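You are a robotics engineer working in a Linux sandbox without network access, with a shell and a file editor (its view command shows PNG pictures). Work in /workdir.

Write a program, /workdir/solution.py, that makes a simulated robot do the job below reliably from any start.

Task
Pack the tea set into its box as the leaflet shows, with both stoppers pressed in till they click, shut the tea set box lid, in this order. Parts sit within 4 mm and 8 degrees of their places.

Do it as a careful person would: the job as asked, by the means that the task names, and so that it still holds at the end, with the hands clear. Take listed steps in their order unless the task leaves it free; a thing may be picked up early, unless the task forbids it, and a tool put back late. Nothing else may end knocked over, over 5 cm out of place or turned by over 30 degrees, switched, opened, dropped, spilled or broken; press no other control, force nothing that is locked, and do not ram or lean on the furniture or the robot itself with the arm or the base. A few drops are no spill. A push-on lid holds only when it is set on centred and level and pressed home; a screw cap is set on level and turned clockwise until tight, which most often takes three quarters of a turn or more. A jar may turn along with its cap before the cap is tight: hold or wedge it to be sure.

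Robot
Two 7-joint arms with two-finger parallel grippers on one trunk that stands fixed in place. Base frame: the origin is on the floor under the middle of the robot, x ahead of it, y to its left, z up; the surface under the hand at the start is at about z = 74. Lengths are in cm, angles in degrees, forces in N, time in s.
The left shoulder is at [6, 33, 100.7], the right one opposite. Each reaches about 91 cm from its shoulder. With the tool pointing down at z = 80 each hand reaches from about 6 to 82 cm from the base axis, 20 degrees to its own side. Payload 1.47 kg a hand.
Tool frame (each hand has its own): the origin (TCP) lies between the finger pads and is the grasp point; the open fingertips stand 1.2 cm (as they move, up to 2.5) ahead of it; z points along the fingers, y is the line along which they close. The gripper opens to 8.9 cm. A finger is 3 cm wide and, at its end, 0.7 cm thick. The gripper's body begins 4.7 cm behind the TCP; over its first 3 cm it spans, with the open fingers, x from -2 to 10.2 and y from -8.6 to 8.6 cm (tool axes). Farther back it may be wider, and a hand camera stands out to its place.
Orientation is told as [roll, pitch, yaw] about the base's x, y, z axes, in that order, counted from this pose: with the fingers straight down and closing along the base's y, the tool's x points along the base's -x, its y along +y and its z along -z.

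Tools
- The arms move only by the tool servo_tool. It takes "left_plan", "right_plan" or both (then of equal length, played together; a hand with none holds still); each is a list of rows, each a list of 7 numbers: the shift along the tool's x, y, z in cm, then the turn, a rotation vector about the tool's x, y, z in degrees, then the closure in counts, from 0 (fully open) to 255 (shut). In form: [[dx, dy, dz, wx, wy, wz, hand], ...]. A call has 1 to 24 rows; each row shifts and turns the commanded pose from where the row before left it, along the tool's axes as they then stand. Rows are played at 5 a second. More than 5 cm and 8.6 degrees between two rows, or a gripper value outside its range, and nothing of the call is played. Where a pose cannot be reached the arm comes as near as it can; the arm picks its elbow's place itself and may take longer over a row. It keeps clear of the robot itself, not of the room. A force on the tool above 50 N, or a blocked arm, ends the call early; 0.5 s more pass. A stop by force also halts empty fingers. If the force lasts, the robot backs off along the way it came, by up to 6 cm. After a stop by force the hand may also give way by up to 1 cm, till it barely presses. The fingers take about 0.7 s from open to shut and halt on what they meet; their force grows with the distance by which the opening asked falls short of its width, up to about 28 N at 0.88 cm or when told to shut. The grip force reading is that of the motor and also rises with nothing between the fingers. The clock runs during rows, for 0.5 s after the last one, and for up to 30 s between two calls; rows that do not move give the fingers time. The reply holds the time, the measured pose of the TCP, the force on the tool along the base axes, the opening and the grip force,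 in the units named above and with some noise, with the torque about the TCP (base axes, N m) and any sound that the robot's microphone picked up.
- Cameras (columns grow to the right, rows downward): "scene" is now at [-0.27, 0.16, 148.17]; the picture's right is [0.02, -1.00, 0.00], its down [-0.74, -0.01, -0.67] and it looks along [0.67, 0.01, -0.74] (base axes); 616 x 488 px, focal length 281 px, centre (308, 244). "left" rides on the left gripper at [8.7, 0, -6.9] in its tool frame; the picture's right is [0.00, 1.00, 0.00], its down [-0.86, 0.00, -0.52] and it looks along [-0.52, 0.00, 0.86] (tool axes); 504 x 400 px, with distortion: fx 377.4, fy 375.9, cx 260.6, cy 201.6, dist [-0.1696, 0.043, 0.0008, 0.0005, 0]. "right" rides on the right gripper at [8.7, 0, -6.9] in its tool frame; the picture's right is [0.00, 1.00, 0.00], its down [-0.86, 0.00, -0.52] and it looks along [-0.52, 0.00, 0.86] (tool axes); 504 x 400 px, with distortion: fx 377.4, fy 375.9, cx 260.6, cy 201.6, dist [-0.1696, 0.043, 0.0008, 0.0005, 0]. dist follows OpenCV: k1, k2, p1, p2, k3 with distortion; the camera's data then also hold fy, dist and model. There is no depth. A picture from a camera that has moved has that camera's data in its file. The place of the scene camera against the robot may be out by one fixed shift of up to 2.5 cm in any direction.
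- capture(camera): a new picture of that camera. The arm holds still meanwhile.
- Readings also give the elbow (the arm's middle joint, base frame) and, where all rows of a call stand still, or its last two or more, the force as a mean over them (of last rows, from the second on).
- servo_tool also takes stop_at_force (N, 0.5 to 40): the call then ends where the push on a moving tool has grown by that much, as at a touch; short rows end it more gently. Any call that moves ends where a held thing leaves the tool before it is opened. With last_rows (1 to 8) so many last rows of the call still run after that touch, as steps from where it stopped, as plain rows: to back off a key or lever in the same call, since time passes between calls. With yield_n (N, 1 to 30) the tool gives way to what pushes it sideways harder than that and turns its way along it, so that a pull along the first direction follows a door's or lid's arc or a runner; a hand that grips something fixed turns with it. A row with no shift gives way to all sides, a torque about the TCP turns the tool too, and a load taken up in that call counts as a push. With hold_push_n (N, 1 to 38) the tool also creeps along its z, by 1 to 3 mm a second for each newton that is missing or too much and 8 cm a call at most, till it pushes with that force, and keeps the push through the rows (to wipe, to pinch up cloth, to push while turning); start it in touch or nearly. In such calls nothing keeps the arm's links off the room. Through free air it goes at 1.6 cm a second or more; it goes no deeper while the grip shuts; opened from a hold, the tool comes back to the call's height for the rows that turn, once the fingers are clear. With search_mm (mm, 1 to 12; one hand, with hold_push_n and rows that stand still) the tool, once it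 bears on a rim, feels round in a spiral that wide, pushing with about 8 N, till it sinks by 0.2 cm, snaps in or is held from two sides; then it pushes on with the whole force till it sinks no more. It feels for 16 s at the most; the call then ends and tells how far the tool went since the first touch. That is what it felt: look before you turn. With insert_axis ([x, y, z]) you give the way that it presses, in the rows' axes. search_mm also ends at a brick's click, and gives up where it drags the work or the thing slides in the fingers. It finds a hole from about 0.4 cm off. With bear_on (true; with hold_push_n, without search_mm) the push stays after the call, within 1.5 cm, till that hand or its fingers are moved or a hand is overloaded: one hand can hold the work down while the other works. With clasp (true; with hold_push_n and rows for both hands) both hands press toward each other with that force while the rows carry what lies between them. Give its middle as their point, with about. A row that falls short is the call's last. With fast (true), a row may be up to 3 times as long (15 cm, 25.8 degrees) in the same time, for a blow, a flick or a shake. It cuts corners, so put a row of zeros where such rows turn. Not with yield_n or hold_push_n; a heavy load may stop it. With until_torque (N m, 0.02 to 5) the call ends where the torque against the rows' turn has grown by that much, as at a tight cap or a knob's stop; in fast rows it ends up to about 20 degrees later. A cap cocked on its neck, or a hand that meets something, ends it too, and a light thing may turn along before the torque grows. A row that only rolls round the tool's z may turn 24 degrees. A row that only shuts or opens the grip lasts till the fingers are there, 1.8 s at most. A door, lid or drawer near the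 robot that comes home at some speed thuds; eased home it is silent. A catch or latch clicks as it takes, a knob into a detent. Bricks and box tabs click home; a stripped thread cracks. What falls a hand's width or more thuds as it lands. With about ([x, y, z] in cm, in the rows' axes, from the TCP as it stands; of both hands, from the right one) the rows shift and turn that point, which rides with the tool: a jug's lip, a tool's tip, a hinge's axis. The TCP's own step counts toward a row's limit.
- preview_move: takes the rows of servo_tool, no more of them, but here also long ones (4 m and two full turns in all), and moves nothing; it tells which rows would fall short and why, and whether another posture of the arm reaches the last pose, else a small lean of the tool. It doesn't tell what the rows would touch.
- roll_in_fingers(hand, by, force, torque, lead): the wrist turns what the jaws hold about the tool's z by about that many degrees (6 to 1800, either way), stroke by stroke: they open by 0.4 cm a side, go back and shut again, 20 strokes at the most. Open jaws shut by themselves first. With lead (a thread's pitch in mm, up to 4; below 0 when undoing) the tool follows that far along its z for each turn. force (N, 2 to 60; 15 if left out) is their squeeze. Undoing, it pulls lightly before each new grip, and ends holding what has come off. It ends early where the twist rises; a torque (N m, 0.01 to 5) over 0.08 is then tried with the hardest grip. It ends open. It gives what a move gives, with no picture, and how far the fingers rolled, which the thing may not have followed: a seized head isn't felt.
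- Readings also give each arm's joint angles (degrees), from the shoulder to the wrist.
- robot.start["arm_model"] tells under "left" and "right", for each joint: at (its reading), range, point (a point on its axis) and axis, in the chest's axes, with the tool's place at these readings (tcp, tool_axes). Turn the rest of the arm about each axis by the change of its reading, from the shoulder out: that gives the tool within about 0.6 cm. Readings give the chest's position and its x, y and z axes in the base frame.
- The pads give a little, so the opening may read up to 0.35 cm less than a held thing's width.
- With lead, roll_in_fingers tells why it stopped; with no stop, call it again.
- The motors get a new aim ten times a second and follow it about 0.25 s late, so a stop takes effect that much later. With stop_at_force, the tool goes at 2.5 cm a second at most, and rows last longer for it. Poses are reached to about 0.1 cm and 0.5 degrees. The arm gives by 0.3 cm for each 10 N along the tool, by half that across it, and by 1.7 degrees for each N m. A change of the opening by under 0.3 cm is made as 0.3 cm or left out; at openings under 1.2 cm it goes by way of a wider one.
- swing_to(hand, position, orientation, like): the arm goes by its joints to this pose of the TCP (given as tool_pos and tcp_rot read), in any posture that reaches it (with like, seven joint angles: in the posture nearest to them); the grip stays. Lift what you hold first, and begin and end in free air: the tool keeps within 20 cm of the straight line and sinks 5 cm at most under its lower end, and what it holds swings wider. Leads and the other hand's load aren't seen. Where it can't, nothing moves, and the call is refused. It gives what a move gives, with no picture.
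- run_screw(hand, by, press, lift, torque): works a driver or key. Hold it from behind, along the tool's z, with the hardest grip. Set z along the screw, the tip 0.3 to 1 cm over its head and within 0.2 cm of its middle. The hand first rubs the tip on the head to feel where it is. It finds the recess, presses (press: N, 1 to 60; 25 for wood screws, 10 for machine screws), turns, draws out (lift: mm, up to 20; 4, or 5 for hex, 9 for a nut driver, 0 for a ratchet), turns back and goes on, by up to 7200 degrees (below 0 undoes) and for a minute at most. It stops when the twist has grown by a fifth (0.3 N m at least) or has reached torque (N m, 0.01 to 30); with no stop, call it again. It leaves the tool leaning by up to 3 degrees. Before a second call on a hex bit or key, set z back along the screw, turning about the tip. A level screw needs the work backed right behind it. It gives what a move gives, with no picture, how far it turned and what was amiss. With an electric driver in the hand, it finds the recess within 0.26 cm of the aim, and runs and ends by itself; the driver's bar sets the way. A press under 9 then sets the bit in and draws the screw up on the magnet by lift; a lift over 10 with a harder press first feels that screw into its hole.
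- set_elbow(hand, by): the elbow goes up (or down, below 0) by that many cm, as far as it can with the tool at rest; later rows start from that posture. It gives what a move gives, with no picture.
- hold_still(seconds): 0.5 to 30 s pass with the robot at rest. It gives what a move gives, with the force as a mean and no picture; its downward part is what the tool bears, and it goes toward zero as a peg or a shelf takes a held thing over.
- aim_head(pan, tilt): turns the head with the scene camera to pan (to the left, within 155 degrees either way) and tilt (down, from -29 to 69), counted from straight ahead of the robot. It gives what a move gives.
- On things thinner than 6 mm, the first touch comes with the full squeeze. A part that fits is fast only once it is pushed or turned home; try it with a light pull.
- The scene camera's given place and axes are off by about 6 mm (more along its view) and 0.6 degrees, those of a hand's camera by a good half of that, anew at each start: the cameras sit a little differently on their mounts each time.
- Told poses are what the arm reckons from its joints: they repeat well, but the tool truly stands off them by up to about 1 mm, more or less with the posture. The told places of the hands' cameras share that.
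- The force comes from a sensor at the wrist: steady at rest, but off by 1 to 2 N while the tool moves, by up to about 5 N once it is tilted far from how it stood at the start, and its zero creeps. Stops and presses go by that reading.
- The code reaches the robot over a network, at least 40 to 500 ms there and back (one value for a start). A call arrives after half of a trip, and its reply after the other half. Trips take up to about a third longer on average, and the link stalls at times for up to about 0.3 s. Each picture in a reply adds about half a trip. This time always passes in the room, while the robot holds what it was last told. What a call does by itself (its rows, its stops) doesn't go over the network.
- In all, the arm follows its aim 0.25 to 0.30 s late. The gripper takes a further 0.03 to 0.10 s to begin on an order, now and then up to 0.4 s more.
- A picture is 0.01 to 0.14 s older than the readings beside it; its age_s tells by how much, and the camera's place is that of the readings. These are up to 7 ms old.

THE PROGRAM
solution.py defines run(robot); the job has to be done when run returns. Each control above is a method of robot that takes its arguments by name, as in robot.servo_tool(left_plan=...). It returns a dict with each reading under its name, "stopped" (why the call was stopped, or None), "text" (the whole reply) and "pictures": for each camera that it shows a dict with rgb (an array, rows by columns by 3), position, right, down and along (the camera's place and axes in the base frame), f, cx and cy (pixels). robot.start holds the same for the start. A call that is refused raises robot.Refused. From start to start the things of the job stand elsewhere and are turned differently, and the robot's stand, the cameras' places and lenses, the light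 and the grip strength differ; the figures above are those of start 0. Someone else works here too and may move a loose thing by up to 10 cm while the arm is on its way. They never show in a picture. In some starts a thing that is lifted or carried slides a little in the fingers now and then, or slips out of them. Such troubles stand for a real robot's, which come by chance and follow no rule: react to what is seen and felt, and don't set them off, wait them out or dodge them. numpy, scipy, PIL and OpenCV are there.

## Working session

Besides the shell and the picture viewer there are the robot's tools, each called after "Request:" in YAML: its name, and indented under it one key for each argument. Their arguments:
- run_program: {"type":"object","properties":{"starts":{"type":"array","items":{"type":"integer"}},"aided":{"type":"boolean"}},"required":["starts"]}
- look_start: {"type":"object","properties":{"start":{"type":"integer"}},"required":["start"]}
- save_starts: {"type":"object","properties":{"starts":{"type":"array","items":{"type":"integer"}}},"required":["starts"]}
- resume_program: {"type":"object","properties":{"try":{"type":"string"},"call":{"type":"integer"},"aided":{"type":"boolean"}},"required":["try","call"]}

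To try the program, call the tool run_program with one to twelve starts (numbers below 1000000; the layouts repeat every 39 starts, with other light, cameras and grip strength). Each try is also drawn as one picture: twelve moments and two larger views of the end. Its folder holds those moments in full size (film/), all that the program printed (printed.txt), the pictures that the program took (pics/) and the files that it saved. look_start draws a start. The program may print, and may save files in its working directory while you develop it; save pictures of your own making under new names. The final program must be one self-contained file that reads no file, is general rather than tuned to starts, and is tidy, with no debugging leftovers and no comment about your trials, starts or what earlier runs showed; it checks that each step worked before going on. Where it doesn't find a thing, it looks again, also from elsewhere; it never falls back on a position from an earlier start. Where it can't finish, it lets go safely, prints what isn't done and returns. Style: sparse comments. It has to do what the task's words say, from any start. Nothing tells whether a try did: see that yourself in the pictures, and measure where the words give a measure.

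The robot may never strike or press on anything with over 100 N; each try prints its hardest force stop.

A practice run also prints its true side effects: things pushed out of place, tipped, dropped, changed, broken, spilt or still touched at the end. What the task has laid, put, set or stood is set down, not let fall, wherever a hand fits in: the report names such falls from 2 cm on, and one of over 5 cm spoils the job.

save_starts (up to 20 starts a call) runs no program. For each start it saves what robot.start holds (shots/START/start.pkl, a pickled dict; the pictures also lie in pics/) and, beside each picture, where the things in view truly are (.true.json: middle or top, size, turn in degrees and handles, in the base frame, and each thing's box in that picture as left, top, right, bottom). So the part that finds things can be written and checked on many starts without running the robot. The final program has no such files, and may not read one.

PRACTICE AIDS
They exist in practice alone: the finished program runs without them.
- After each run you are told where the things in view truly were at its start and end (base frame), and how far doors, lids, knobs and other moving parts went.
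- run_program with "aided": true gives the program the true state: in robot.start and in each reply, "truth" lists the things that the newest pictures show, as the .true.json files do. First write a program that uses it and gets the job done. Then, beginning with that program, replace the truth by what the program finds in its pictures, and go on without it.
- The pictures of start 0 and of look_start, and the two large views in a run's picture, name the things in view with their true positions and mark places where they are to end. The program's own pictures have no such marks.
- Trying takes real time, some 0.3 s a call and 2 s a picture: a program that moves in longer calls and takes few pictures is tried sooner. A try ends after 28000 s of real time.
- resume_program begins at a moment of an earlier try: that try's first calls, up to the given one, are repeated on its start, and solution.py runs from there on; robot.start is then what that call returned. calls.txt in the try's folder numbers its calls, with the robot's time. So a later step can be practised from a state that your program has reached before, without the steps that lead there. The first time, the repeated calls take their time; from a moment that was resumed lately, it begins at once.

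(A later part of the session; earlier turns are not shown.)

Request:
run_program:
  starts: [172,173,174,175,176,177,178,179,180,181]
  aided: true

```text
start 172: the program ran to its end; ended at 683 s after 433 calls; force stops 0; side effects: none; picture: runs/053_start172/film.png
truly, at the start (base frame, cm): tea set box middle [50.0, -1.0, 75.8], turned -90.0 degrees; celadon pot middle [68.7, 24.3, 76.4], turned -87.0 degrees; celadon pot lid middle [57.2, 22.7, 75.4], turned 92.0 degrees; celadon pitcher middle [70.6, -20.2, 76.6], turned 17.0 degrees; celadon strainer middle [55.4, -25.1, 75.2], turned 97.0 degrees; small caddy middle [50.0, 36.4, 76.5], turned 163.0 degrees; small caddy middle [47.8, -41.9, 76.5], turned -89.0 degrees; celadon cup middle [43.7, 24.1, 75.5], turned -126.0 degrees; celadon cup middle [31.8, 13.1, 75.5], turned 57.0 degrees; celadon cup middle [34.8, 22.7, 75.5], turned 134.0 degrees; celadon cup middle [39.5, -37.2, 75.5], turned 153.0 degrees; celadon cup middle [38.4, -27.1, 75.5], turned 80.0 degrees; celadon cup middle [52.1, -33.4, 75.5], turned 22.0 degrees; clay tea pet middle [33.8, 34.5, 75.4], turned -34.0 degrees; clay lid rest middle [34.3, -13.0, 75.3], turned -40.0 degrees; bamboo scoop middle [65.1, -33.5, 74.7], turned -73.0 degrees
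truly, at the end (base frame, cm): tea set box middle [50.1, -1.0, 75.8], turned -90.0 degrees; celadon pot middle [56.1, 2.7, 77.2], turned -90.0 degrees; celadon pot lid middle [56.0, 2.0, 80.0], turned -89.0 degrees; celadon pitcher middle [56.1, -7.1, 77.4], turned -92.0 degrees; celadon strainer middle [56.2, -7.2, 80.2], turned 96.0 degrees; celadon cup middle [43.1, 13.6, 77.4], turned -111.0 degrees; celadon cup middle [43.1, 7.9, 77.4], turned 71.0 degrees; celadon cup middle [43.0, 1.9, 77.4], turned 149.0 degrees; clay tea pet middle [49.3, 11.0, 77.6], turned 0.0 degrees; clay lid rest middle [49.3, -12.9, 77.5], turned -40.0 degrees; bamboo scoop middle [48.9, -1.5, 77.5], turned -90.0 degrees; tea set box lid middle [50.0, -1.0, 81.1], turned to -0.0 degrees (shut 0.0, open 108.0); cup box middle [40.5, -59.5, 76.2], turned -87.0 degrees; tea brick middle [50.0, -59.5, 75.3], turned -87.0 degrees
truly, parts that move: tea set box lid turns from 0 (shut) to 108 (open) degrees: -0 at the start, -0 to -0 on the way, -0 at the end
[143] Setback: the left hand did not arrive: stopped (left hand): the held thing left the tool; the commanded pose is now the measured one
[433] The tea set is packed and the lid is shut.
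calls 433 pics 88 cpu 57

start 173: the program ran to its end; ended at 727 s after 430 calls; force stops 0; side effects: none; picture: runs/053_start173/film.png
truly, at the start (base frame, cm): tea set box middle [59.1, 8.8, 75.8], turned -86.0 degrees; celadon pot middle [59.7, 36.6, 76.4], turned -97.0 degrees; celadon pot lid middle [70.1, 34.2, 75.4], turned 159.0 degrees; celadon pitcher middle [51.8, -18.7, 76.6], turned -124.0 degrees; celadon strainer middle [57.0, -31.3, 75.2], turned 91.0 degrees; small caddy middle [57.2, 46.8, 76.5], turned 86.0 degrees; small caddy middle [41.6, -10.3, 76.5], turned -20.0 degrees; celadon cup middle [44.1, 35.1, 75.5], turned 145.0 degrees; celadon cup middle [36.1, 31.7, 75.5], turned -89.0 degrees; celadon cup middle [39.7, 4.3, 75.5], turned 11.0 degrees; celadon cup middle [39.5, -20.6, 75.5], turned 46.0 degrees; celadon cup middle [65.4, -37.5, 75.5], turned -106.0 degrees; celadon cup middle [45.3, -35.6, 75.5], turned 162.0 degrees; clay tea pet middle [39.8, 45.3, 75.4], turned 41.0 degrees; clay lid rest middle [33.8, -9.7, 75.3], turned 171.0 degrees; bamboo scoop middle [64.8, -22.6, 74.7], turned -103.0 degrees
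truly, at the end (base frame, cm): tea set box middle [59.2, 8.8, 75.8], turned -86.0 degrees; celadon pot middle [59.7, 36.6, 76.4], turned -97.0 degrees; celadon pot lid middle [70.1, 34.2, 75.4], turned 159.0 degrees; celadon pitcher middle [51.8, -18.7, 76.6], turned -124.0 degrees; celadon strainer middle [57.0, -31.3, 75.2], turned 91.0 degrees; small caddy middle [57.2, 46.8, 76.5], turned 86.0 degrees; small caddy middle [66.2, -4.6, 78.1], turned 19.0 degrees; celadon cup middle [44.1, 35.1, 75.5], turned 145.0 degrees; celadon cup middle [36.1, 31.7, 75.5], turned -89.0 degrees; celadon cup middle [39.7, 4.3, 75.5], turned 11.0 degrees; celadon cup middle [39.5, -20.6, 75.5], turned 46.0 degrees; celadon cup middle [65.4, -37.5, 75.5], turned -106.0 degrees; celadon cup middle [45.3, -35.6, 75.5], turned 162.0 degrees; clay tea pet middle [39.8, 45.3, 75.4], turned 41.0 degrees; clay lid rest middle [33.8, -9.7, 75.3], turned 171.0 degrees; bamboo scoop middle [64.8, -22.6, 74.7], turned -103.0 degrees
[65] Setback: the right hand did not arrive: stopped (right hand): the held thing left the tool; the commanded pose is now the measured one
[293] Setback: no white caddy was found
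aborted
calls 430 pics 150 cpu 104

start 174: the program ran to its end; ended at 634 s after 391 calls; force stops 0; side effects: none; picture: runs/053_start174/film.png
truly, at the start (base frame, cm): tea set box middle [69.5, 8.0, 75.8], turned -88.0 degrees; celadon pot middle [72.0, 32.9, 76.4], turned -173.0 degrees; celadon pot lid middle [59.4, 31.7, 75.4], turned 175.0 degrees; celadon pitcher middle [49.0, -12.6, 76.6], turned -122.0 degrees; celadon strainer middle [28.5, -30.8, 75.2], turned -63.0 degrees; small caddy middle [29.9, 41.0, 76.5], turned 153.0 degrees; small caddy middle [37.8, -32.1, 76.5], turned -18.0 degrees; celadon cup middle [48.7, 33.1, 75.5], turned 121.0 degrees; celadon cup middle [35.9, 27.6, 75.5], turned 61.0 degrees; celadon cup middle [45.9, 23.0, 75.5], turned 113.0 degrees; celadon cup middle [41.4, -23.5, 75.5], turned 67.0 degrees; celadon cup middle [36.3, -1.7, 75.5], turned -138.0 degrees; celadon cup middle [36.8, -11.6, 75.5], turned -119.0 degrees; clay tea pet middle [35.9, 14.9, 75.4], turned -156.0 degrees; clay lid rest middle [52.1, -24.6, 75.3], turned -138.0 degrees; bamboo scoop middle [56.6, -37.3, 74.7], turned 24.0 degrees
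truly, at the end (base frame, cm): tea set box middle [69.6, 8.0, 75.8], turned -88.0 degrees; celadon pot middle [75.7, 11.9, 77.2], turned -92.0 degrees; celadon pot lid middle [75.5, 11.2, 80.0], turned -90.0 degrees; celadon pitcher middle [75.8, 2.0, 77.4], turned -89.0 degrees; celadon strainer middle [75.8, 1.9, 80.2], turned -62.0 degrees; tea set box lid middle [69.6, 8.0, 81.1], turned to -0.0 degrees (shut 0.0, open 108.0); cup box middle [35.5, -54.5, 76.2], turned -87.0 degrees; tea brick middle [45.0, -54.5, 75.3], turned -87.0 degrees
truly, parts that move: tea set box lid turns from 0 (shut) to 108 (open) degrees: -0 at the start, -0 to -0 on the way, -0 at the end
[141] Setback: the left hand did not arrive: stopped (left hand): the held thing left the tool; the commanded pose is now the measured one
[391] The tea set is packed and the lid is shut.
calls 391 pics 83 cpu 42

start 175: the program ran to its end; ended at 692 s after 449 calls; force stops 0; side effects: none; picture: runs/053_start175/film.png
truly, at the start (base frame, cm): tea set box middle [58.6, 5.0, 75.8], turned 175.0 degrees; celadon pot middle [68.5, 27.1, 76.4], turned 50.0 degrees; celadon pot lid middle [35.1, 17.6, 75.4], turned -37.0 degrees; celadon strainer middle [70.0, -27.4, 75.2], turned 69.0 degrees; small caddy middle [50.5, 37.5, 76.5], turned -88.0 degrees; small caddy middle [45.6, -37.8, 76.5], turned -17.0 degrees; celadon cup middle [42.8, 25.4, 75.5], turned 105.0 degrees; celadon cup middle [36.4, 34.7, 75.5], turned -114.0 degrees; celadon cup middle [57.1, 27.4, 75.5], turned 142.0 degrees; celadon cup middle [43.2, -20.7, 75.5], turned 32.0 degrees; celadon cup middle [35.4, -17.1, 75.5], turned -90.0 degrees; clay tea pet middle [46.6, 44.6, 75.4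], turned 7.0 degrees; clay lid rest middle [42.8, -11.8, 75.3], turned 135.0 degrees; bamboo scoop middle [58.1, -37.7, 74.7], turned 144.0 degrees; caddy stopper middle [39.9, 45.1, 75.1], turned -156.0 degrees; caddy stopper middle [35.5, -32.8, 75.1], turned 64.0 degrees
truly, at the end (base frame, cm): tea set box middle [58.5, 4.9, 75.8], turned 175.0 degrees; celadon pot middle [61.5, -1.4, 77.2], turned 175.0 degrees; celadon pot lid middle [60.8, -1.3, 80.0], turned 177.0 degrees; celadon pitcher middle [51.8, -0.6, 77.4], turned 175.0 degrees; celadon strainer middle [51.8, -0.6, 80.2], turned 64.0 degrees; small caddy middle [71.5, -2.3, 77.3], turned -109.0 degrees; small caddy middle [44.3, 0.0, 77.3], turned -21.0 degrees; bamboo scoop middle [58.1, 6.2, 77.5], turned 175.0 degrees; caddy stopper middle [71.5, -2.3, 80.1], turned -162.0 degrees; caddy stopper middle [44.3, 0.0, 80.1], turned 60.0 degrees; tea set box lid middle [58.5, 5.0, 81.1], turned to -0.0 degrees (shut 0.0, open 108.0); cup box middle [40.5, -54.5, 76.2], turned -87.0 degrees; tea brick middle [50.0, -54.5, 75.3], turned -87.0 degrees
truly, parts that move: tea set box lid turns from 0 (shut) to 108 (open) degrees: -0 at the start, -0 to -0 on the way, -0 at the end
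[449] The tea set is packed and the lid is shut.
calls 449 pics 82 cpu 52

start 176: the program ran to its end; ended at 683 s after 392 calls; force stops 0; side effects: none; picture: runs/053_start176/film.png
truly, at the start (base frame, cm): tea set box middle [56.2, 6.4, 75.8], turned -175.0 degrees; celadon pot middle [82.6, 29.7, 76.4], turned -79.0 degrees; celadon pot lid middle [73.2, 27.4, 75.4], turned -147.0 degrees; celadon pitcher middle [56.4, -18.8, 76.6], turned 148.0 degrees; celadon strainer middle [66.5, -25.9, 75.2], turned -8.0 degrees; small caddy middle [50.5, 45.6, 76.5], turned 63.0 degrees; small caddy middle [40.8, -36.8, 76.5], turned -83.0 degrees; celadon cup middle [49.1, 28.3, 75.5], turned -72.0 degrees; celadon cup middle [60.4, 27.1, 75.5], turned 67.0 degrees; celadon cup middle [38.8, 29.4, 75.5], turned -44.0 degrees; celadon cup middle [57.2, -34.1, 75.5], turned -89.0 degrees; celadon cup middle [45.0, -29.0, 75.5], turned -162.0 degrees; celadon cup middle [43.0, -19.7, 75.5], turned -65.0 degrees; clay tea pet middle [42.5, 38.6, 75.4], turned 94.0 degrees; clay lid rest middle [67.3, -40.4, 75.3], turned -107.0 degrees; bamboo scoop middle [75.1, -22.4, 74.7], turned -96.0 degrees
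truly, at the end (base frame, cm): tea set box middle [56.1, 6.3, 75.8], turned -175.0 degrees; celadon pot middle [60.4, 0.7, 77.2], turned -174.0 degrees; celadon pot lid middle [59.6, 0.6, 80.0], turned -176.0 degrees; celadon pitcher middle [50.7, -0.2, 77.4], turned -175.0 degrees; celadon strainer middle [50.5, -0.2, 80.2], turned -18.0 degrees; small caddy middle [70.3, 1.6, 77.3], turned 52.0 degrees; small caddy middle [43.1, -0.9, 77.3], turned -78.0 degrees; bamboo scoop middle [55.5, 7.6, 77.5], turned -175.0 degrees; caddy stopper middle [70.3, 1.6, 80.1], turned -116.0 degrees; caddy stopper middle [43.1, -0.9, 80.1], turned -95.0 degrees; tea set box lid middle [56.1, 6.4, 81.1], turned to -0.0 degrees (shut 0.0, open 108.0); cup box middle [45.5, -54.5, 76.2], turned -87.0 degrees
truly, parts that move: tea set box lid turns from 0 (shut) to 108 (open) degrees: -0 at the start, -0 to -0 on the way, -0 at the end
[391] The tea set is packed and the lid is shut.
calls 391 pics 74 cpu 35

start 177: the program ran to its end; ended at 847 s after 477 calls; force stops 0; side effects: none; picture: runs/053_start177/film.png
truly, at the start (base frame, cm): tea set box middle [46.8, 7.6, 75.8], turned -88.0 degrees; celadon pot middle [68.0, 38.8, 76.4], turned -157.0 degrees; celadon pot lid middle [49.0, 34.3, 75.4], turned 96.0 degrees; celadon pitcher middle [64.1, -17.7, 76.6], turned 35.0 degrees; celadon strainer middle [60.5, -27.2, 75.2], turned 103.0 degrees; small caddy middle [25.7, 24.1, 76.5], turned 61.0 degrees; small caddy middle [58.0, -39.8, 76.5], turned 117.0 degrees; celadon cup middle [56.4, 32.6, 75.5], turned 164.0 degrees; celadon cup middle [28.5, -4.0, 75.5], turned -64.0 degrees; celadon cup middle [44.2, -31.4, 75.5],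 turned -65.0 degrees; celadon cup middle [30.3, -39.2, 75.5], turned 47.0 degrees; celadon cup middle [51.3, -19.8, 75.5], turned 112.0 degrees; clay tea pet middle [32.9, 32.9, 75.4], turned -65.0 degrees; clay lid rest middle [42.8, -21.9, 75.3], turned 81.0 degrees; bamboo scoop middle [44.7, -40.1, 74.7], turned 16.0 degrees; caddy stopper middle [42.8, 43.2, 75.1], turned 92.0 degrees
truly, at the end (base frame, cm): tea set box middle [46.9, 7.5, 75.8], turned -88.0 degrees; celadon pot middle [52.7, 11.3, 77.2], turned -82.0 degrees; celadon pot lid middle [49.0, 34.3, 75.4], turned 96.0 degrees; celadon pitcher middle [53.1, 1.6, 77.4], turned -90.0 degrees; celadon strainer middle [60.5, -27.2, 75.2], turned 103.0 degrees; small caddy middle [52.4, 21.5, 77.3], turned 94.0 degrees; small caddy middle [53.4, -5.9, 77.3], turned 119.0 degrees; celadon cup middle [56.4, 32.6, 75.5], turned 164.0 degrees; celadon cup middle [73.2, 20.7, 75.5], turned 60.0 degrees; celadon cup middle [28.5, -4.0, 75.5], turned -64.0 degrees; celadon cup middle [44.2, -31.4, 75.5], turned -65.0 degrees; celadon cup middle [30.3, -39.2, 75.5], turned 47.0 degrees; celadon cup middle [51.3, -19.8, 75.5], turned 112.0 degrees; clay tea pet middle [32.9, 32.9, 75.4], turned -65.0 degrees; clay lid rest middle [42.8, -21.9, 75.3], turned 81.0 degrees; bamboo scoop middle [44.7, -40.1, 74.7], turned 16.0 degrees
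[120] Setback: the pot does not sit well
[127] Setback: lifting the pot was stopped: stopped in row 3 (left hand): the held thing left the tool; the commanded pose is now the measured one
[326] Setback: no pot was found
aborted
calls 477 pics 150 cpu 98

start 178: the program ran to its end; ended at 711 s after 449 calls; force stops 0; side effects: none; picture: runs/053_start178/film.png
truly, at the start (base frame, cm): tea set box middle [45.8, -6.7, 75.8], turned -89.0 degrees; celadon pot middle [55.9, 29.2, 76.4], turned -87.0 degrees; celadon pitcher middle [57.7, -30.6, 76.6], turned -115.0 degrees; celadon strainer middle [59.4, -53.0, 75.2], turned 169.0 degrees; small caddy middle [47.0, 29.7, 76.5], turned 86.0 degrees; small caddy middle [41.3, -42.7, 76.5], turned -32.0 degrees; celadon cup middle [33.2, 16.9, 75.5], turned 169.0 degrees; celadon cup middle [73.1, 14.8, 75.5], turned -54.0 degrees; celadon cup middle [42.9, 16.2, 75.5], turned 82.0 degrees; celadon cup middle [29.1, -16.2, 75.5], turned 147.0 degrees; celadon cup middle [50.5, -48.7, 75.5], turned -17.0 degrees; celadon cup middle [36.7, -50.9, 75.5], turned 92.0 degrees; clay tea pet middle [32.5, 30.8, 75.4], turned -51.0 degrees; clay lid rest middle [44.2, -32.3, 75.3], turned 3.0 degrees; bamboo scoop middle [65.8, -35.1, 74.7], turned 78.0 degrees; caddy stopper middle [39.4, 24.3, 75.1], turned -177.0 degrees
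truly, at the end (base frame, cm): tea set box middle [45.8, -6.7, 75.8], turned -89.0 degrees; small caddy middle [52.2, -20.3, 77.3], turned -30.0 degrees; celadon cup middle [39.0, -21.5, 77.4], turned -68.0 degrees; celadon cup middle [38.9, -15.6, 77.4], turned 94.0 degrees; clay lid rest middle [45.1, -18.6, 77.5], turned 5.0 degrees; tea set box lid middle [45.7, -6.7, 81.1], turned to -0.0 degrees (shut 0.0, open 108.0); cup box middle [35.5, -64.5, 76.2], turned -87.0 degrees; tea brick middle [45.0, -64.5, 75.3], turned -87.0 degrees
truly, parts that move: tea set box lid turns from 0 (shut) to 108 (open) degrees: -0 at the start, -0 to -0 on the way, -0 at the end
[267] Setback: the scoop does not sit well
[285] Setback: the scoop does not sit well
[449] The tea set is packed and the lid is shut.
calls 449 pics 85 cpu 50

start 179: the program ran to its end; ended at 752 s after 460 calls; force stops 0; side effects: none; picture: runs/053_start179/film.png
truly, at the start (base frame, cm): tea set box middle [45.4, 9.2, 75.8], turned -89.0 degrees; celadon pot middle [65.2, 44.0, 76.4], turned -42.0 degrees; celadon pot lid middle [41.8, 44.2, 75.4], turned -95.0 degrees; celadon strainer middle [39.0, -38.6, 75.2], turned 82.0 degrees; small caddy middle [51.3, 41.1, 76.5], turned 87.0 degrees; small caddy middle [65.0, -10.2, 76.5], turned 14.0 degrees; celadon cup middle [40.7, 35.4, 75.5], turned -80.0 degrees; celadon cup middle [28.8, 30.3, 75.5], turned 153.0 degrees; celadon cup middle [29.6, -2.2, 75.5], turned -2.0 degrees; celadon cup middle [41.8, -17.8, 75.5], turned 68.0 degrees; celadon cup middle [51.4, -35.2, 75.5], turned -92.0 degrees; clay tea pet middle [32.9, 47.9, 75.4], turned -165.0 degrees; clay lid rest middle [40.9, -26.7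, 75.3], turned 114.0 degrees; bamboo scoop middle [56.1, -27.7, 74.7], turned -168.0 degrees; caddy stopper middle [28.1, 20.0, 75.1], turned -46.0 degrees; caddy stopper middle [53.7, -17.7, 75.1], turned -75.0 degrees
truly, at the end (base frame, cm): tea set box middle [45.3, 9.2, 75.8], turned -89.0 degrees; celadon pot middle [51.2, 12.9, 77.2], turned -89.0 degrees; celadon pot lid middle [51.3, 12.2, 80.0], turned -88.0 degrees; celadon pitcher middle [51.4, 3.2, 77.4], turned -89.0 degrees; celadon strainer middle [51.3, 3.0, 80.2], turned 83.0 degrees; small caddy middle [51.1, 23.0, 77.3], turned 52.0 degrees; small caddy middle [51.7, -4.5, 77.3], turned 17.0 degrees; celadon cup middle [63.7, 16.3, 75.5], turned -135.0 degrees; celadon cup middle [37.9, 23.6, 77.4], turned -79.0 degrees; celadon cup middle [38.3, 6.0, 77.4], turned 124.0 degrees; celadon cup middle [38.0, 17.9, 77.4], turned 70.0 degrees; celadon cup middle [38.2, 12.0, 77.4], turned 84.0 degrees; celadon cup middle [38.4, 0.3, 77.4], turned -91.0 degrees; clay tea pet middle [44.3, 21.1, 77.6], turned -179.0 degrees; clay lid rest middle [44.6, -2.8, 77.5], turned 115.0 degrees; bamboo scoop middle [44.0, 8.6, 77.5], turned -89.0 degrees
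                    ~~~~~~~~~~~~~~~~~~^~~~~~~
TypeError: can't multiply sequence by non-int of type 'numpy.bool'

[422] Setback: can't multiply sequence by non-int of type 'numpy.bool'
BUG   self.take(part, way)
    ~~~~~~~~~^^^^^^^^^^^
  File "solution.py", line 1949, in take
    world.mirages += [(kind, part.at)] * empty
                     ~~~~~~~~~~~~~~~~~~^~~~~~~
TypeError: can't multiply sequence by non-int of type 'numpy.bool'

[427] Setback: can't multiply sequence by non-int of type 'numpy.bool'
BUG   self.take(part, way)
    ~~~~~~~~~^^^^^^^^^^^
  File "solution.py", line 1949, in take
    world.mirages += [(kind, part.at)] * empty
                     ~~~~~~~~~~~~~~~~~~^~~~~~~
TypeError: can't multiply sequence by non-int of type 'numpy.bool'

[432] Setback: can't multiply sequence by non-int of type 'numpy.bool'
BUG   self.take(part, way)
    ~~~~~~~~~^^^^^^^^^^^
  File "solution.py", line 1949, in take
    world.mirages += [(kind, part.at)] * empty
                     ~~~~~~~~~~~~~~~~~~^~~~~~~
TypeError: can't multiply sequence by non-int of type 'numpy.bool'

[437] Setback: can't multiply sequence by non-int of type 'numpy.bool'
BUG   self.take(part, way)
    ~~~~~~~~~^^^^^^^^^^^
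  File "solution.py", line 1949, in take
    world.mirages += [(kind, part.at)] * empty
                     ~~~~~~~~~~~~~~~~~~^~~~~~~
TypeError: can't multiply sequence by non-int of type 'numpy.bool'

[442] Setback: can't multiply sequence by non-int of type 'numpy.bool'
BUG   self.take(part, way)
    ~~~~~~~~~^^^^^^^^^^^
  File "solution.py", line 1949, in take
    world.mirages += [(kind, part.at)] * empty
                     ~~~~~~~~~~~~~~~~~~^~~~~~~
TypeError: can't multiply sequence by non-int of type 'numpy.bool'

[447] Setback: can't multiply sequence by non-int of type 'numpy.bool'
BUG   self.take(part, way)
    ~~~~~~~~~^^^^^^^^^^^
  File "solution.py", line 1949, in take
    world.mirages += [(kind, part.at)] * empty
                     ~~~~~~~~~~~~~~~~~~^~~~~~~
TypeError: can't multiply sequence by non-int of type 'numpy.bool'

[452] Setback: can't multiply sequence by non-int of type 'numpy.bool'
BUG   self.take(part, way)
    ~~~~~~~~~^^^^^^^^^^^
  File "solution.py", line 1949, in take
    world.mirages += [(kind, part.at)] * empty
                     ~~~~~~~~~~~~~~~~~~^~~~~~~
TypeError: can't multiply sequence by non-int of type 'numpy.bool'

[457] Setback: can't multiply sequence by non-int of type 'numpy.bool'
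aborted
calls 458 pics 81 cpu 73

start 180: the program ran to its end; ended at 649 s after 356 calls; force stops 0; side effects: none; picture: runs/053_start180/film.png
truly, at the start (base frame, cm): tea set box middle [62.7, 1.0, 75.8], turned -85.0 degrees; celadon pot middle [61.3, 31.9, 76.4], turned -39.0 degrees; celadon pot lid middle [41.8, 6.2, 75.4], turned 20.0 degrees; celadon pitcher middle [27.0, -11.7, 76.6], turned -51.0 degrees; celadon strainer middle [59.3, -27.3, 75.2], turned -121.0 degrees; small caddy middle [48.5, 33.5, 76.5], turned -21.0 degrees; small caddy middle [35.7, -30.8, 76.5], turned 80.0 degrees; celadon cup middle [37.4, 25.1, 75.5], turned 90.0 degrees; celadon cup middle [26.6, 25.4, 75.5], turned 81.0 degrees; celadon cup middle [26.1, 34.2, 75.5], turned -108.0 degrees; celadon cup middle [37.7, -19.0, 75.5], turned 162.0 degrees; celadon cup middle [25.3, -33.3, 75.5], turned 101.0 degrees; celadon cup middle [33.4, 1.1, 75.5], turned -112.0 degrees; clay tea pet middle [43.3, 13.6, 75.4], turned 96.0 degrees; clay lid rest middle [24.5, -1.6, 75.3], turned -79.0 degrees; bamboo scoop middle [55.8, -44.8, 74.7], turned -38.0 degrees
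truly, at the end (base frame, cm): tea set box middle [62.7, 1.0, 75.8], turned -85.0 degrees; celadon pot middle [68.3, 5.2, 77.2], turned -84.0 degrees; celadon pot lid middle [68.4, 4.5, 80.0], turned -83.0 degrees; celadon pitcher middle [69.1, -4.6, 77.4], turned -84.0 degrees; celadon strainer middle [69.1, -4.6, 80.2], turned -114.0 degrees; small caddy middle [67.4, 15.1, 77.3], turned -46.0 degrees; small caddy middle [69.9, -12.2, 77.3], turned 85.0 degrees; bamboo scoop middle [61.5, 0.5, 77.5], turned -85.0 degrees; caddy stopper middle [67.4, 15.1, 80.1], turned -151.0 degrees; caddy stopper middle [69.9, -12.2, 80.1], turned -41.0 degrees; tea set box lid middle [62.6, 1.0, 81.1], turned to -0.0 degrees (shut 0.0, open 108.0); cup box middle [30.5, -59.5, 76.2], turned -87.0 degrees; tea brick middle [40.0, -59.5, 75.3], turned -87.0 degrees; sample tin middle [49.5, -59.5, 76.2], turned -90.0 degrees
truly, parts that move: tea set box lid turns from 0 (shut) to 108 (open) degrees: -0 at the start, -0 to -0 on the way, -0 at the end
[144] Setback: the strainer is not where it was seen
[356] The tea set is packed and the lid is shut.
calls 356 pics 72 cpu 35

start 181: the program ran to its end; ended at 872 s after 482 calls; force stops 0; side effects: none; picture: runs/053_start181/film.png
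truly, at the start (base frame, cm): tea set box middle [60.0, 4.0, 75.8], turned -90.0 degrees; celadon pot middle [86.0, 34.2, 76.4], turned -166.0 degrees; celadon pot lid middle [52.8, 41.2, 75.4], turned -78.0 degrees; celadon pitcher middle [50.2, -23.4, 76.6], turned -149.0 degrees; celadon strainer middle [62.7, -25.0, 75.2], turned 20.0 degrees; small caddy middle [42.8, 14.6, 76.5], turned -8.0 degrees; small caddy middle [47.0, -41.6, 76.5], turned 118.0 degrees; celadon cup middle [56.7, 27.8, 75.5], turned 43.0 degrees; celadon cup middle [72.6, 37.7, 75.5], turned 9.0 degrees; celadon cup middle [43.1, 38.6, 75.5], turned -51.0 degrees; celadon cup middle [80.8, -17.7, 75.5], turned -84.0 degrees; celadon cup middle [73.3, -40.0, 75.5], turned 0.0 degrees; celadon cup middle [64.5, -34.5, 75.5], turned -168.0 degrees; clay tea pet middle [59.2, 40.0, 75.4], turned 164.0 degrees; clay lid rest middle [57.8, -36.9, 75.3], turned 74.0 degrees; bamboo scoop middle [88.2, -11.7, 74.7], turned 90.0 degrees
truly, at the end (base frame, cm): tea set box middle [60.1, 4.0, 75.8], turned -90.0 degrees; celadon pot middle [66.1, 7.6, 77.2], turned -90.0 degrees; celadon pot lid middle [66.1, 6.9, 80.0], turned -88.0 degrees; celadon pitcher middle [66.1, -2.1, 77.4], turned -88.0 degrees; celadon strainer middle [66.2, -2.1, 80.2], turned 36.0 degrees; small caddy middle [66.1, 17.7, 77.3], turned -36.0 degrees; small caddy middle [66.3, -9.6, 77.3], turned 149.0 degrees; bamboo scoop middle [58.8, 3.5, 77.5], turned 90.0 degrees; caddy stopper middle [66.1, 17.7, 80.1], turned -22.0 degrees; caddy stopper middle [66.3, -9.6, 80.1], turned -154.0 degrees; tea set box lid middle [60.1, 4.0, 81.1], turned to -0.0 degrees (shut 0.0, open 108.0); cup box middle [50.5,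 -54.5, 76.2], turned -87.0 degrees
truly, parts that move: tea set box lid turns from 0 (shut) to 108 (open) degrees: -0 at the start, -0 to -0 on the way, -0 at the end
[250] Setback: the scoop cannot be reached
[358] Setback: the cup is not where it was seen
[482] The tea set is packed and the lid is shut.
calls 482 pics 96 cpu 57
```

```bash
cd /workdir/dev; grep -n "\] \* " ../src/*.py | grep -v "np\.\|\* \[" | cut -c1-170; sh tr.sh 053_start173 56 110 230 | grep -v "swing\|genexpr\|note missing" | head -60
```

```text
../src/b_arm.py:104:                                  points[:, None, 3] + share[1:] * (points[:, None, 5] - points[:, None, 3])], 1)
../src/c_vision.py:65:        for pixel, r in zip(self.project(centres[near]), radii[near] * self.scale(centres[near])):
../src/c_vision.py:128:    lines = view.sample(pixels[:, None] + normals[:, None] * offsets[:, None])
../src/c_vision.py:195:        edges.append(outline(tube[:, :3] + side * tube[:, 3:] * out / norm(out)[:, None], closed=False))
../src/f_plan.py:25:    return shifted(states, apply(pose, (0, 0, kind.contact)) - R[:, :3, 0] * x[:, None] - R[:, :3, 2] * z[:, None])
../src/f_plan.py:63:    return shifted(states, point - R[:, :3, 0] * options[:, 1:2] - R[:, :3, 2] * (tip_ahead(width) - 0.5))
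../src/f_plan.py:270:                        outward = (poses[:, :2, 2] * (places[:, :2] - arm.chain.shoulder[:2])).sum(1)
../src/g_job.py:183:        for part in world.parts + [load] * bool(load):
../src/g_job.py:248:                world.mirages += [(kind, part.at)] * empty
../src/g_job.py:253:        across = (part.at - tool[:3, 3]) @ tool[:3, 1] * tool[:3, 1]
../src/g_job.py:731:        undone += ['the lid is not shut'] * bool(self.world.angle or self.world.in_doubt)
57 110 r travel>go>grip 1 [27.95 -48. 112.03] [0. 10. 170.2] F [-0.4 0.3 0.3] o 6.68 0.0 
59 PIC 24 right reach_for>look>look
 judge [('white caddy', 0.94, 1.0, [-0.03, 0.12])]
 ## reach_for ('white caddy', ([41.59, -10.33, 74.]), 0, 'right', ([41.69, -10.36, 79.16, -15. , 12.]), ([66.27, -4.4 , 79.96, 19.49, 12.]), (0.0), ('true', [0.01, 0.03, 0.0], 'yaw', 0, 'tilt', 0, 'box', [-0.01, 0.05]))
60 115 r take>align>line 2 [41.66 -10.36 82.16] [-0.1 12.1 165.1] F [-0.4 0.5 0.3] o 6.68 0.2 
61 117 r pack>take>line 7 [41.64 -10.38 79.16] [-0.1 12.1 165.1] F [-0.5 0.3 0.4] o 6.68 0.1 
62 118 r pack>take>grip 1 [41.65 -10.38 79.17] [-0.1 12.1 165.1] F [-0.5 0.4 0.6] o 5.42 25.1 
63 120 r pack>take>line 5 [41.71 -10.34 83.17] [-0.1 12.1 165.1] F [-0.5 0.3 -0.3] o 5.42 24.8 
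!! Setback: the right hand did not arrive: stopped (right hand): the held thing left the tool; the commanded pose is now the measured one
66 124 r recover>seek>line 6 [66.27 -4.47 88.94] [-0.2 12. -160.5] F [-0.6 0.4 0.2] o 4.48 0.0 
69 133 r travel>go>grip 1 [62.57 -5.87 96.96] [0.2 30.7 -159.] F [-0.9 0.7 0.4] o 8.89 0.1 
70 PIC 25 right close_up>look>look
72 PIC 26 right close_up>look>look
74 PIC 27 right close_up>look>look
76 PIC 28 right close_up>look>look
 ## any_way_up white caddy False match 0.20 lean 83 dir -179 [65.21 -4.69 79.52]
78 PIC 29 right close_up>look>look
80 PIC 30 right close_up>look>look
82 PIC 31 right close_up>look>look
 ## any_way_up white caddy True match 0.02 lean 90 dir -179 [61.8 -15.01 76.77]
84 PIC 32 right close_up>look>look
86 PIC 33 right close_up>look>look
88 PIC 34 right close_up>look>look
 ## any_way_up white caddy True match 0.03 lean 90 dir -160 [46.08 0.19 76.77]
 ## seek ('white caddy', ([66.22, -4.45, 78.74]), [('small caddy', [66.1, -4.5, 78.2], 34)])
```

```bash
cd /workdir; sed -n 175,429p src/c_vision.py
```

```text
    for span in spans:
        found = [find_edges(view, edges_at(view, shift(x)), shift(x), span, brighter_outside) for view in views]
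        if sum(len(edges[0]) for edges in found) < 8:
            return pose, 0.0
        scale = float(views[-1].scale(shift(x)[:3, 3]))
        x = adjust(residuals, x, spread, max(0.5, 0.25 * span * scale))
    agreeing = (np.abs(residuals(x)) < max(0.9, 0.07 * scale)).sum()
    return shift(x), float(agreeing / max(sum(edges[3] for edges in found), 16))


def marks_of(view, kind, pose):
    """Edge samples that show how the part is turned, without those that this view hides."""
    eye, edges = apply(inverse(pose), view.position), [kind.marks]
    if kind is PITCHER:
        toward = eye - kind.marks[:, 0]
        return kind.marks[(np.cross(kind.marks[:, 1], UP) * toward).sum(1) < 0.12 * norm(toward)]
    if not kind.tubes:
        return kind.marks
    for tube, side in itertools.product(kind.tubes, (1, -1)):
        out = np.cross(np.gradient(tube[:, :3], axis=0), eye - tube[:, :3])
        edges.append(outline(tube[:, :3] + side * tube[:, 3:] * out / norm(out)[:, None], closed=False))
    edges = np.concatenate(edges)
    rays = edges[:, None, 0] + np.linspace(0, 8, 17)[:, None] * (eye - edges[:, None, 0]) / norm(eye)
    return edges[(norm(rays[..., :2]) > np.interp(rays[..., 2], kind.z, kind.r, 0, 0)).all(1)]


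def fit_part(views, kind, pose, spread, spans, marks=False, axes=None):
    def edges_at(view, T):
        return np.r_[silhouette(view, kind, T), kind.inner, marks_of(view, kind, T) if marks else NO_EDGES]
    return fit(views, edges_at, pose, spread, spans, axes=axes)


def crispness(view, pixels, normals, reach, full=0.1):
    """From 0 to 1, how much more the picture changes across each edge sample than along it."""
    across, along = (contrast(view, pixels, d, reach) for d in (normals, normals[..., ::-1] * [-1, 1]))
    return np.clip((across - along) / full, 0, 1)


def turn_of(view, kind, pose):
    """The pose turned so that the part's marks lie on edges, and how clear a match that is."""
    turns, reach = np.arange(0, kind.period, 2.0), max(1.2, 0.08 * float(view.scale(pose[:3, 3])))

    def match(turned):
        marks = marks_of(view, kind, turned)
        pixels, normals = on_screen(view, marks, turned)
        shown = view.shows(apply(turned, marks[:, 0]))
        if kind is POT_LID:
            around = np.sort(view.sample(pixels + 1.5 * reach * normals)[:, 2])
            return np.nan_to_num(around[1] - view.sample(pixels.mean(0))[2]) * shown.all()
        return (crispness(view, pixels, normals, reach, 0.2) - 0.15) @ shown / 30

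    score = ndimage.gaussian_filter1d([match(pose @ frame(turn=a)) for a in turns], 1, mode='wrap')
    best = score.argmax()
    rival = score[np.abs(wrap(turns - turns[best], kind.period)) > 20].max()
    pose = fit_part([view], kind, pose @ frame(turn=turns[best]), (0.1, 0.1, 0.05, 1, 1, 3), (0.15, 0.1), True)[0]
    return pose, float(score[best] - rival)


def coloured(tone, colour, table):
    """Which samples have this colour, given the brightness of the table around them."""
    measures = bearing(tone) % 360, norm(tone[..., :2]), tone[..., 2] - table
    return np.any([np.all([(low <= value) & (value < high) for value, (low, high) in zip(measures, ranges)], 0)
                   for ranges in COLOURS[colour]], 0)


def likeness(view, kind, pose):
    """How much the picture looks like this kind at this pose, and the share of its outline in view."""
    edges = silhouette(view, kind, pose)
    pixels, normals = on_screen(view, edges, pose)
    shown = view.shows(apply(pose, edges[:, 0]))
    if shown.sum() < 12:
        return 0.0, 0.0
    pixels, normals, scale = pixels[shown], normals[shown], float(view.scale(pose[:3, 3]))

    def crisp(pixels, normals):
        return crispness(view, pixels, normals, max(1.5, 0.08 * scale)).mean()

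    def around(*distances):
        return np.nan_to_num(view.sample(pixels[:, None] + normals[:, None] * np.c_[list(distances)] * scale), nan=4.0)

    inside, outside = around(-0.2, -0.4, -0.6), around(max(0.3, 3.5 / scale))
    table = np.percentile(around(1.0, 1.5)[..., 2], 65)
    heart = view.sample(view.project(apply(pose, circle(*kind.heart[:2], 16))))
    runs_on = coloured(outside, kind.colour, inside[..., 2].mean() + 0.4 if kind.colour == 'black' else table)
    sharp = crisp(pixels, normals)
    signs = np.array([sharp, crisp(*on_screen(view, kind.inner, pose)) if kind.rings else sharp,
                      coloured(inside, kind.colour, table).mean(), 1 - runs_on.mean(),
                      (norm(outside[..., :2]) < 0.1).mean(), coloured(heart, kind.heart[2], table).mean()])
    return float(np.prod((0.1 + 0.9 * signs)**[0.75, 0.15, 0.3, 0.6, 0.25, 0.35])), shown.mean()


def any_way_up(views, kind, point, level):
    """The pose near the point at which a fallen part best fits the views, and how well it does."""
    def sign(view, pose):
        edges, top = silhouette(view, kind, pose), apply(pose, circle(*kind.heart[:2], 16))
        pixels, normals = on_screen(view, edges[view.shows(apply(pose, edges[:, 0]))], pose)
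        scale = float(view.scale(point))
        if len(pixels) < 12:
            return 0.0
        table = np.percentile(np.nan_to_num(view.sample(pixels + 1.2 * scale * normals)[:, 2], nan=4.0), 65)
        facing = max((view.position - top[0]) @ pose[:3, 2] / norm(view.position - top[0]), 0)
        heart = coloured(view.sample(view.project(top)), kind.heart[2], table).mean()
        inside = coloured(view.sample(pixels - 0.4 * scale * normals), kind.colour, table).mean()
        return crispness(view, pixels, normals, max(1.5, 0.08 * scale)).mean() * inside**0.2 * (1 + facing * (heart - 0.5) / 2)

    fits = []
    for lean in [0, 180, *SIDE_RESTS.get(kind, [])] if level else range(0, 181, 45):
        for turn in range(0, 360, 360 if kind.round and lean in (0, 180) else 30):
            turned = frame(turn=turn) @ frame(turn=(0, lean, 0))
            body = apply(turned, kind.body)
            pose, agree = fit(views, lambda view, T: silhouette(view, kind, T),
                              frame(point - [*body.mean(0)[:2], body[:, 2].min()]) @ turned,
                              (1, 1, 0, 0, 0, 15) if level else (1, 1, 1, 15, 15, 15), (1.0, 0.6, 0.3, 0.15),
                              axes=frame(point + 2 * UP))
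            fits.append((pose, agree * np.mean([sign(view, pose) for view in views]) * (1.1 - lean_of(pose) / 900)))
    return max(fits, key=lambda one: one[1])


def blobs(view, floor=TABLE):
    """(kind, pose) for each patch of colour that could be a part standing at this height."""
    tone = cv2.GaussianBlur(view.tone, (0, 0), 1.2)
    scale = float(view.scale(view.point_at(view.centre, floor)[0]))
    shrink = max(1.0, scale / 2)
    small = cv2.resize(np.clip(40 * tone[..., 2], 0, 255).astype(np.uint8), None, fx=1 / shrink, fy=1 / shrink)
    table = cv2.resize(cv2.medianBlur(small, 29), tuple(view.size.tolist())) / 40
    found = []
    for colour in dict.fromkeys(kind.patch[0] for kind in KINDS):
        mask = coloured(tone, colour, table) & (view.covered == 0)
        mask = cv2.morphologyEx(mask.astype(np.uint8), cv2.MORPH_OPEN, np.ones((3, 3)))
        mask = cv2.morphologyEx(mask, cv2.MORPH_CLOSE, np.ones((int(0.4 * scale) | 1,) * 2))
        holes, count = ndimage.label(mask == 0)
        mask[(np.bincount(holes.ravel(), minlength=count + 1) < 22 * scale**2)[holes]] = 1
        depth = cv2.GaussianBlur(cv2.distanceTransform(np.pad(mask, 1), cv2.DIST_L2, 5)[1:-1, 1:-1], (0, 0), 1.5)
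        peaks = np.argwhere((depth == ndimage.maximum_filter(depth, int(2 * scale))) & (depth > 0.5 * scale)
                            & (depth < 6 * scale))
        labels, taken = ndimage.label(mask)[0], []
        for row, column in sorted(peaks.tolist(), key=lambda p: -depth[p[0], p[1]]):
            point, turn = view.point_at([column, row], floor + 1.8)[0], 0.0
            if colour == 'bamboo':
                patch = view.point_at(np.argwhere(labels == labels[row, column])[::5, ::-1], floor + 1)
                if len(patch) < 5 or norm(np.ptp(patch, axis=0)) > 18:
                    continue
                point, turn = patch.mean(0), bearing(np.linalg.eigh(np.cov(patch[:, :2].T))[1][:, 1])
            if view.shows(point[None])[0] and all(norm(point - other) > 2.0 for other in taken):
                taken.append(point)
                found += [(kind, frame([*view.point_at(view.project(point), floor + kind.patch[1])[0, :2], floor], turn))
                          for kind in KINDS if kind.patch[0] == colour]
    return found


def search(view, edges, pose, reach, width, turns=(0,), brighter_outside=False):
    """The pose on a grid around the given one whose edges lie on the strongest steps."""
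    shifts = np.arange(-reach, reach + 1e-6, 1.2 * width)
    poses = pose @ np.array([frame((x, y, 0), a) for x, y, a in grid(shifts, shifts, turns)])
    pixels, normals = on_screen(view, edges[view.shows(apply(pose, edges[:, 0]))], poses)
    normals = normals * max(2.0, width * float(view.scale(pose[:3, 3])))
    change = view.sample(pixels + normals) - view.sample(pixels - normals)
    score = np.clip(np.nan_to_num(change[..., 2] if brighter_outside else step_size(change)), -0.1, 0.3)
    return poses[score.sum(1).argmax()]


@dataclass
class Sighting:
    kind: Kind
    pose: np.ndarray
    score: float
    shown: float


def judge(view, guesses):
    """Sightings for those of the guesses (kind, pose on the table) that the picture bears out."""
    sightings = []
    for kind, pose in guesses:
        pose = search(view, np.r_[silhouette(view, kind, pose, 32), kind.inner[::2]], pose, 1.3, 0.16,
                      (0,) if kind.round else (-5, 0, 5))
        if likeness(view, kind, pose)[0] > 0.15:
            pose, agree = fit_part([view], kind, pose, (1, 1, 0, 0, 0, 0 if kind.round else 10), (0.3, 0.2, 0.15))
            score, shown = likeness(view, kind, pose)
            score *= np.sqrt(agree) * min(1, shown / 0.7) * FAINT.get(kind, 1)
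            if shown > 0.55 and score > 0.3:
                sightings.append(Sighting(kind, pose, score, shown))
    return sightings


def detect(view, sightings):
    """The sightings in one list for each thing, the likeliest first."""
    groups, taken = [], np.zeros(view.covered.shape, np.uint8)
    for one in sorted(sightings, key=lambda s: -s.score - 0.12 * s.kind.radius - 0.3 * (s.kind is BLACK_CADDY and s.score > 0.48)):
        rivals = [group for group in groups
                  if norm((group[0].pose - one.pose)[:2, 3]) < 0.85 * (group[0].kind.radius + one.kind.radius)]
        points = apply(one.pose, one.kind.cloud)
        if rivals:
            if all(other.kind is not one.kind for other in rivals[0]) and one.kind.colour == rivals[0][0].kind.colour:
                rivals[0].append(one)
        elif one.score > 0.42 and view.sample(view.project(points), taken, 0).mean() < 0.5:
            groups.append([one])
            view.paint(points, taken)
    return groups


def foam_edges(view, box):
    """The pockets and the foam's border, which a wall hides where the camera looks over it."""
    walls = WALL_EDGES.copy()
    toward = apply(inverse(box), view.position) - walls[:, 0]
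    walls[(toward * np.cross(walls[:, 1], UP)).sum(1) < 0, 0, 2] = RIM
    return np.r_[BOX_EDGES, walls]


def find_pockets(view, box, reach):
    """The box's pose from the pockets in its foam, and the share of their edges that agree."""
    box = search(view, BOX_EDGES[::3], box, reach, 0.35, (-2, 0, 2) if reach > 2 else (0,), True)
    return fit([view], lambda *_: BOX_EDGES, box, (1, 1, 0.6, 0, 0, 2), (0.8, 0.4, 0.2), True)


def follow_box(view, box):
    """The pose of a box that may have been nudged, and the share of its edges that agree."""
    def settle(start):
        return fit([view], foam_edges, start, (0.3, 0.3, 0.05, 0, 0, 0.3), (0.5, 0.25, 0.12), True)

    here = settle(box)
    if here[1] > 0.7:
        return here
    there = settle(search(view, foam_edges(view, box)[::2], box, 3.2, 0.3, range(-9, 10, 3), True))
    there = settle(search(view, foam_edges(view, there[0]), there[0], 0.4, 0.15, range(-2, 3), True))
    return there if there[1] > max(here[1] + 0.15, 0.6) else here


def follow_lid(view, box, angle, span):
    """The angle near this one at which the picture has the edges of the lid's front wall."""
    angles = np.arange(angle - span, min(angle + span, LID_OPEN + 4), 0.25)
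    pixels, normals = on_screen(view, LID_EDGES, np.array([lid_frame(box, a) for a in angles]))
    shown = view.sample(pixels, view.covered, 1) < 0.5
    score = (crispness(view, pixels, normals, 1.5, 0.25) * shown).sum(1) / np.maximum(shown.sum(1), 20)
    best = (score - 0.005 * np.abs(angles - angle)).argmax()
    return angles[best] if score[best] > 0.85 else angle


def fit_mount(views, boxes):
    """How the camera sits on its hand, and the box's pose, from where several views have the box."""
    found = [find_edges(view, BOX_EDGES, box, 0.15, True) for view, box in zip(views, boxes)]
    start = frame([*boxes[-1][:2, 3], TABLE], yaw_of(boxes[-1]))

    def placed(x):
        for view in views:
            view.mount(x)
        return start @ frame((x[6], x[7], 0), x[8])

    def residuals(x):
        box = placed(x)
        return np.concatenate([misfit(view, box, edges) for view, edges in zip(views, found)])

    x = np.zeros(9)
    for softness in (30, 5, 1, 0.6):
        x = adjust(residuals, x, np.array([0.3, 0.3, 0.6, 0.3, 0.3, 0.3, 2, 2, 2]) * max(1, softness / 2), softness)
    return x[:6], placed(x)
```

```bash
cd /workdir/dev; ./py v1.py 053_start173 1.0 25 26 27 28 29 30; sh tr.sh 053_start177 108 165 230 | grep -v "swing\|genexpr\|note missing" | head -60
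```

```text
111 PIC 29 left sight_load>look>look
 sight_load pot agree 0.80 d [-0.02 -0.12 -0.09] rot [0.27 1.05 -0.]
 settle box agree 0.95 d [-0.26 0.05 0.02] rot [0. 0. -0.32]
112 205 l put>align>line 3 [52.73 10.83 81.52] [-0.1 0.8 -89.3] F [0.2 0.1 -1.] o 7.16 24.7 
113 207 l put>feel_down>line 8 [52.73 10.84 79.83] [-0.1 0.8 -89.3] F [0.2 -0.1 -1.1] o 7.16 25.1 
 ## feel_down (None, (0.01))
114 208 l put>press_home>line 3 [52.71 10.82 79.37] [-0.1 0.8 -89.3] F [0.2 0.2 -1.1] o 7.16 24.7 
115 209 l release>let_go>grip 1 [52.72 10.82 79.38] [-0.1 0.8 -89.3] F [0.2 0.1 -0.1] o 8.4 0.1 
116 211 l release>let_go>line 5 [52.68 10.81 83.4] [-0.1 0.8 -89.3] F [0. 0.2 -0.2] o 8.4 0.0 
117 PIC 30 left sits_well>look>look
 settle box agree 0.97 d [0.03 -0. 0.01] rot [0. 0. -0.09]
 measure pot agree 0.87 d [0.23 -0.03 -0.01] rot [-0.45 -0. -0.]
119 217 l travel>go>grip 1 [53.01 9.52 86.67] [-0.1 0. 99.] F [0.2 -0.1 -0.1] o 8.88 0.0 
120 PIC 31 left close_up>look>look
 settle box agree 0.97 d [-0. 0. 0.] rot [0. 0. -0.]
 settle box agree 0.99 d [0.03 -0.07 -0.05] rot [0. 0. 0.04]
 measure pot agree 0.84 d [0.17 -0.01 0.03] rot [-0.28 0.37 -0.]
 ## sits_well ('pot', False, ([0.17, -0.01, 0.03, -0.26, 0.38, 6.72]), ('true', [0.12, -0.09, 0.07], 'yaw', 6, 'tilt', 0, 'box', [-0.04, -0.1]))
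!! Setback: the pot does not sit well
121 218 l travel>go>grip 1 [53.01 9.52 86.68] [-0.1 0. 99.] F [0.2 0. -0.2] o 8.4 0.0 
123 PIC 32 left reach_for>look>look
 settle box agree 0.94 d [0.02 -0.03 -0.01] rot [0. 0. -0.04]
 measure pot agree 0.85 d [0.02 -0.01 0.] rot [0.15 -0.13 -0.]
 ## reach_for ('pot', ([52.74, 10.67, 74.79]), -81, 'left', ([52.75, 10.66, 79.49, -81.44, 0.]), ([52.75, 10.87, 79.45, -88.3 , 0.]), (0.0), ('true', [-0.0, -0.04, 0.03], 'yaw', -1, 'tilt', 0, 'box', [-0.01, -0.07]))
124 221 l take>align>line 2 [52.74 10.67 82.53] [-0.1 0. 98.5] F [0.2 0.1 -0.3] o 8.4 0.1 
125 223 l pack>take>line 8 [52.74 10.65 79.49] [-0.1 0. 98.5] F [0.2 0.3 -0.2] o 8.4 0.0 
126 225 l pack>take>grip 1 [52.77 10.63 79.61] [-0.2 0. 98.5] F [-0.5 0.7 2.3] o 6.84 16.6 
127 226 l pack>take>line 5 [52.74 10.64 82.19] [-0.2 0. 98.5] F [0.2 0.1 -0.3] o 6.16 0.0 STOP row 3 (left hand): the held thing left the tool; the commanded pose is now the 
!! Setback: lifting the pot was stopped: STOP row 3 (left hand): the held thing left the tool; the commanded pose is now the measured one
128 228 l recover>seek>line 6 [52.71 10.66 87.18] [-0.2 0. 98.5] F [-0.2 0.2 -0.4] o 6.16 0.0 
130 231 l travel>go>grip 1 [52.12 14.51 96.99] [0.2 31. 98.6] F [0.2 -0.1 -0.2] o 8.84 0.0 
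131 PIC 33 left close_up>look>look
133 PIC 34 left close_up>look>look
135 PIC 35 left close_up>look>look
137 PIC 36 left close_up>look>look
 ## any_way_up pot False match 0.23 lean 135 dir 6 [52.77 10.74 79.73]
 ## seek ('pot', ([52.75, 10.69, 77.37]), [('celadon pot', [52.6, 11.4, 77.2], 0)])
```

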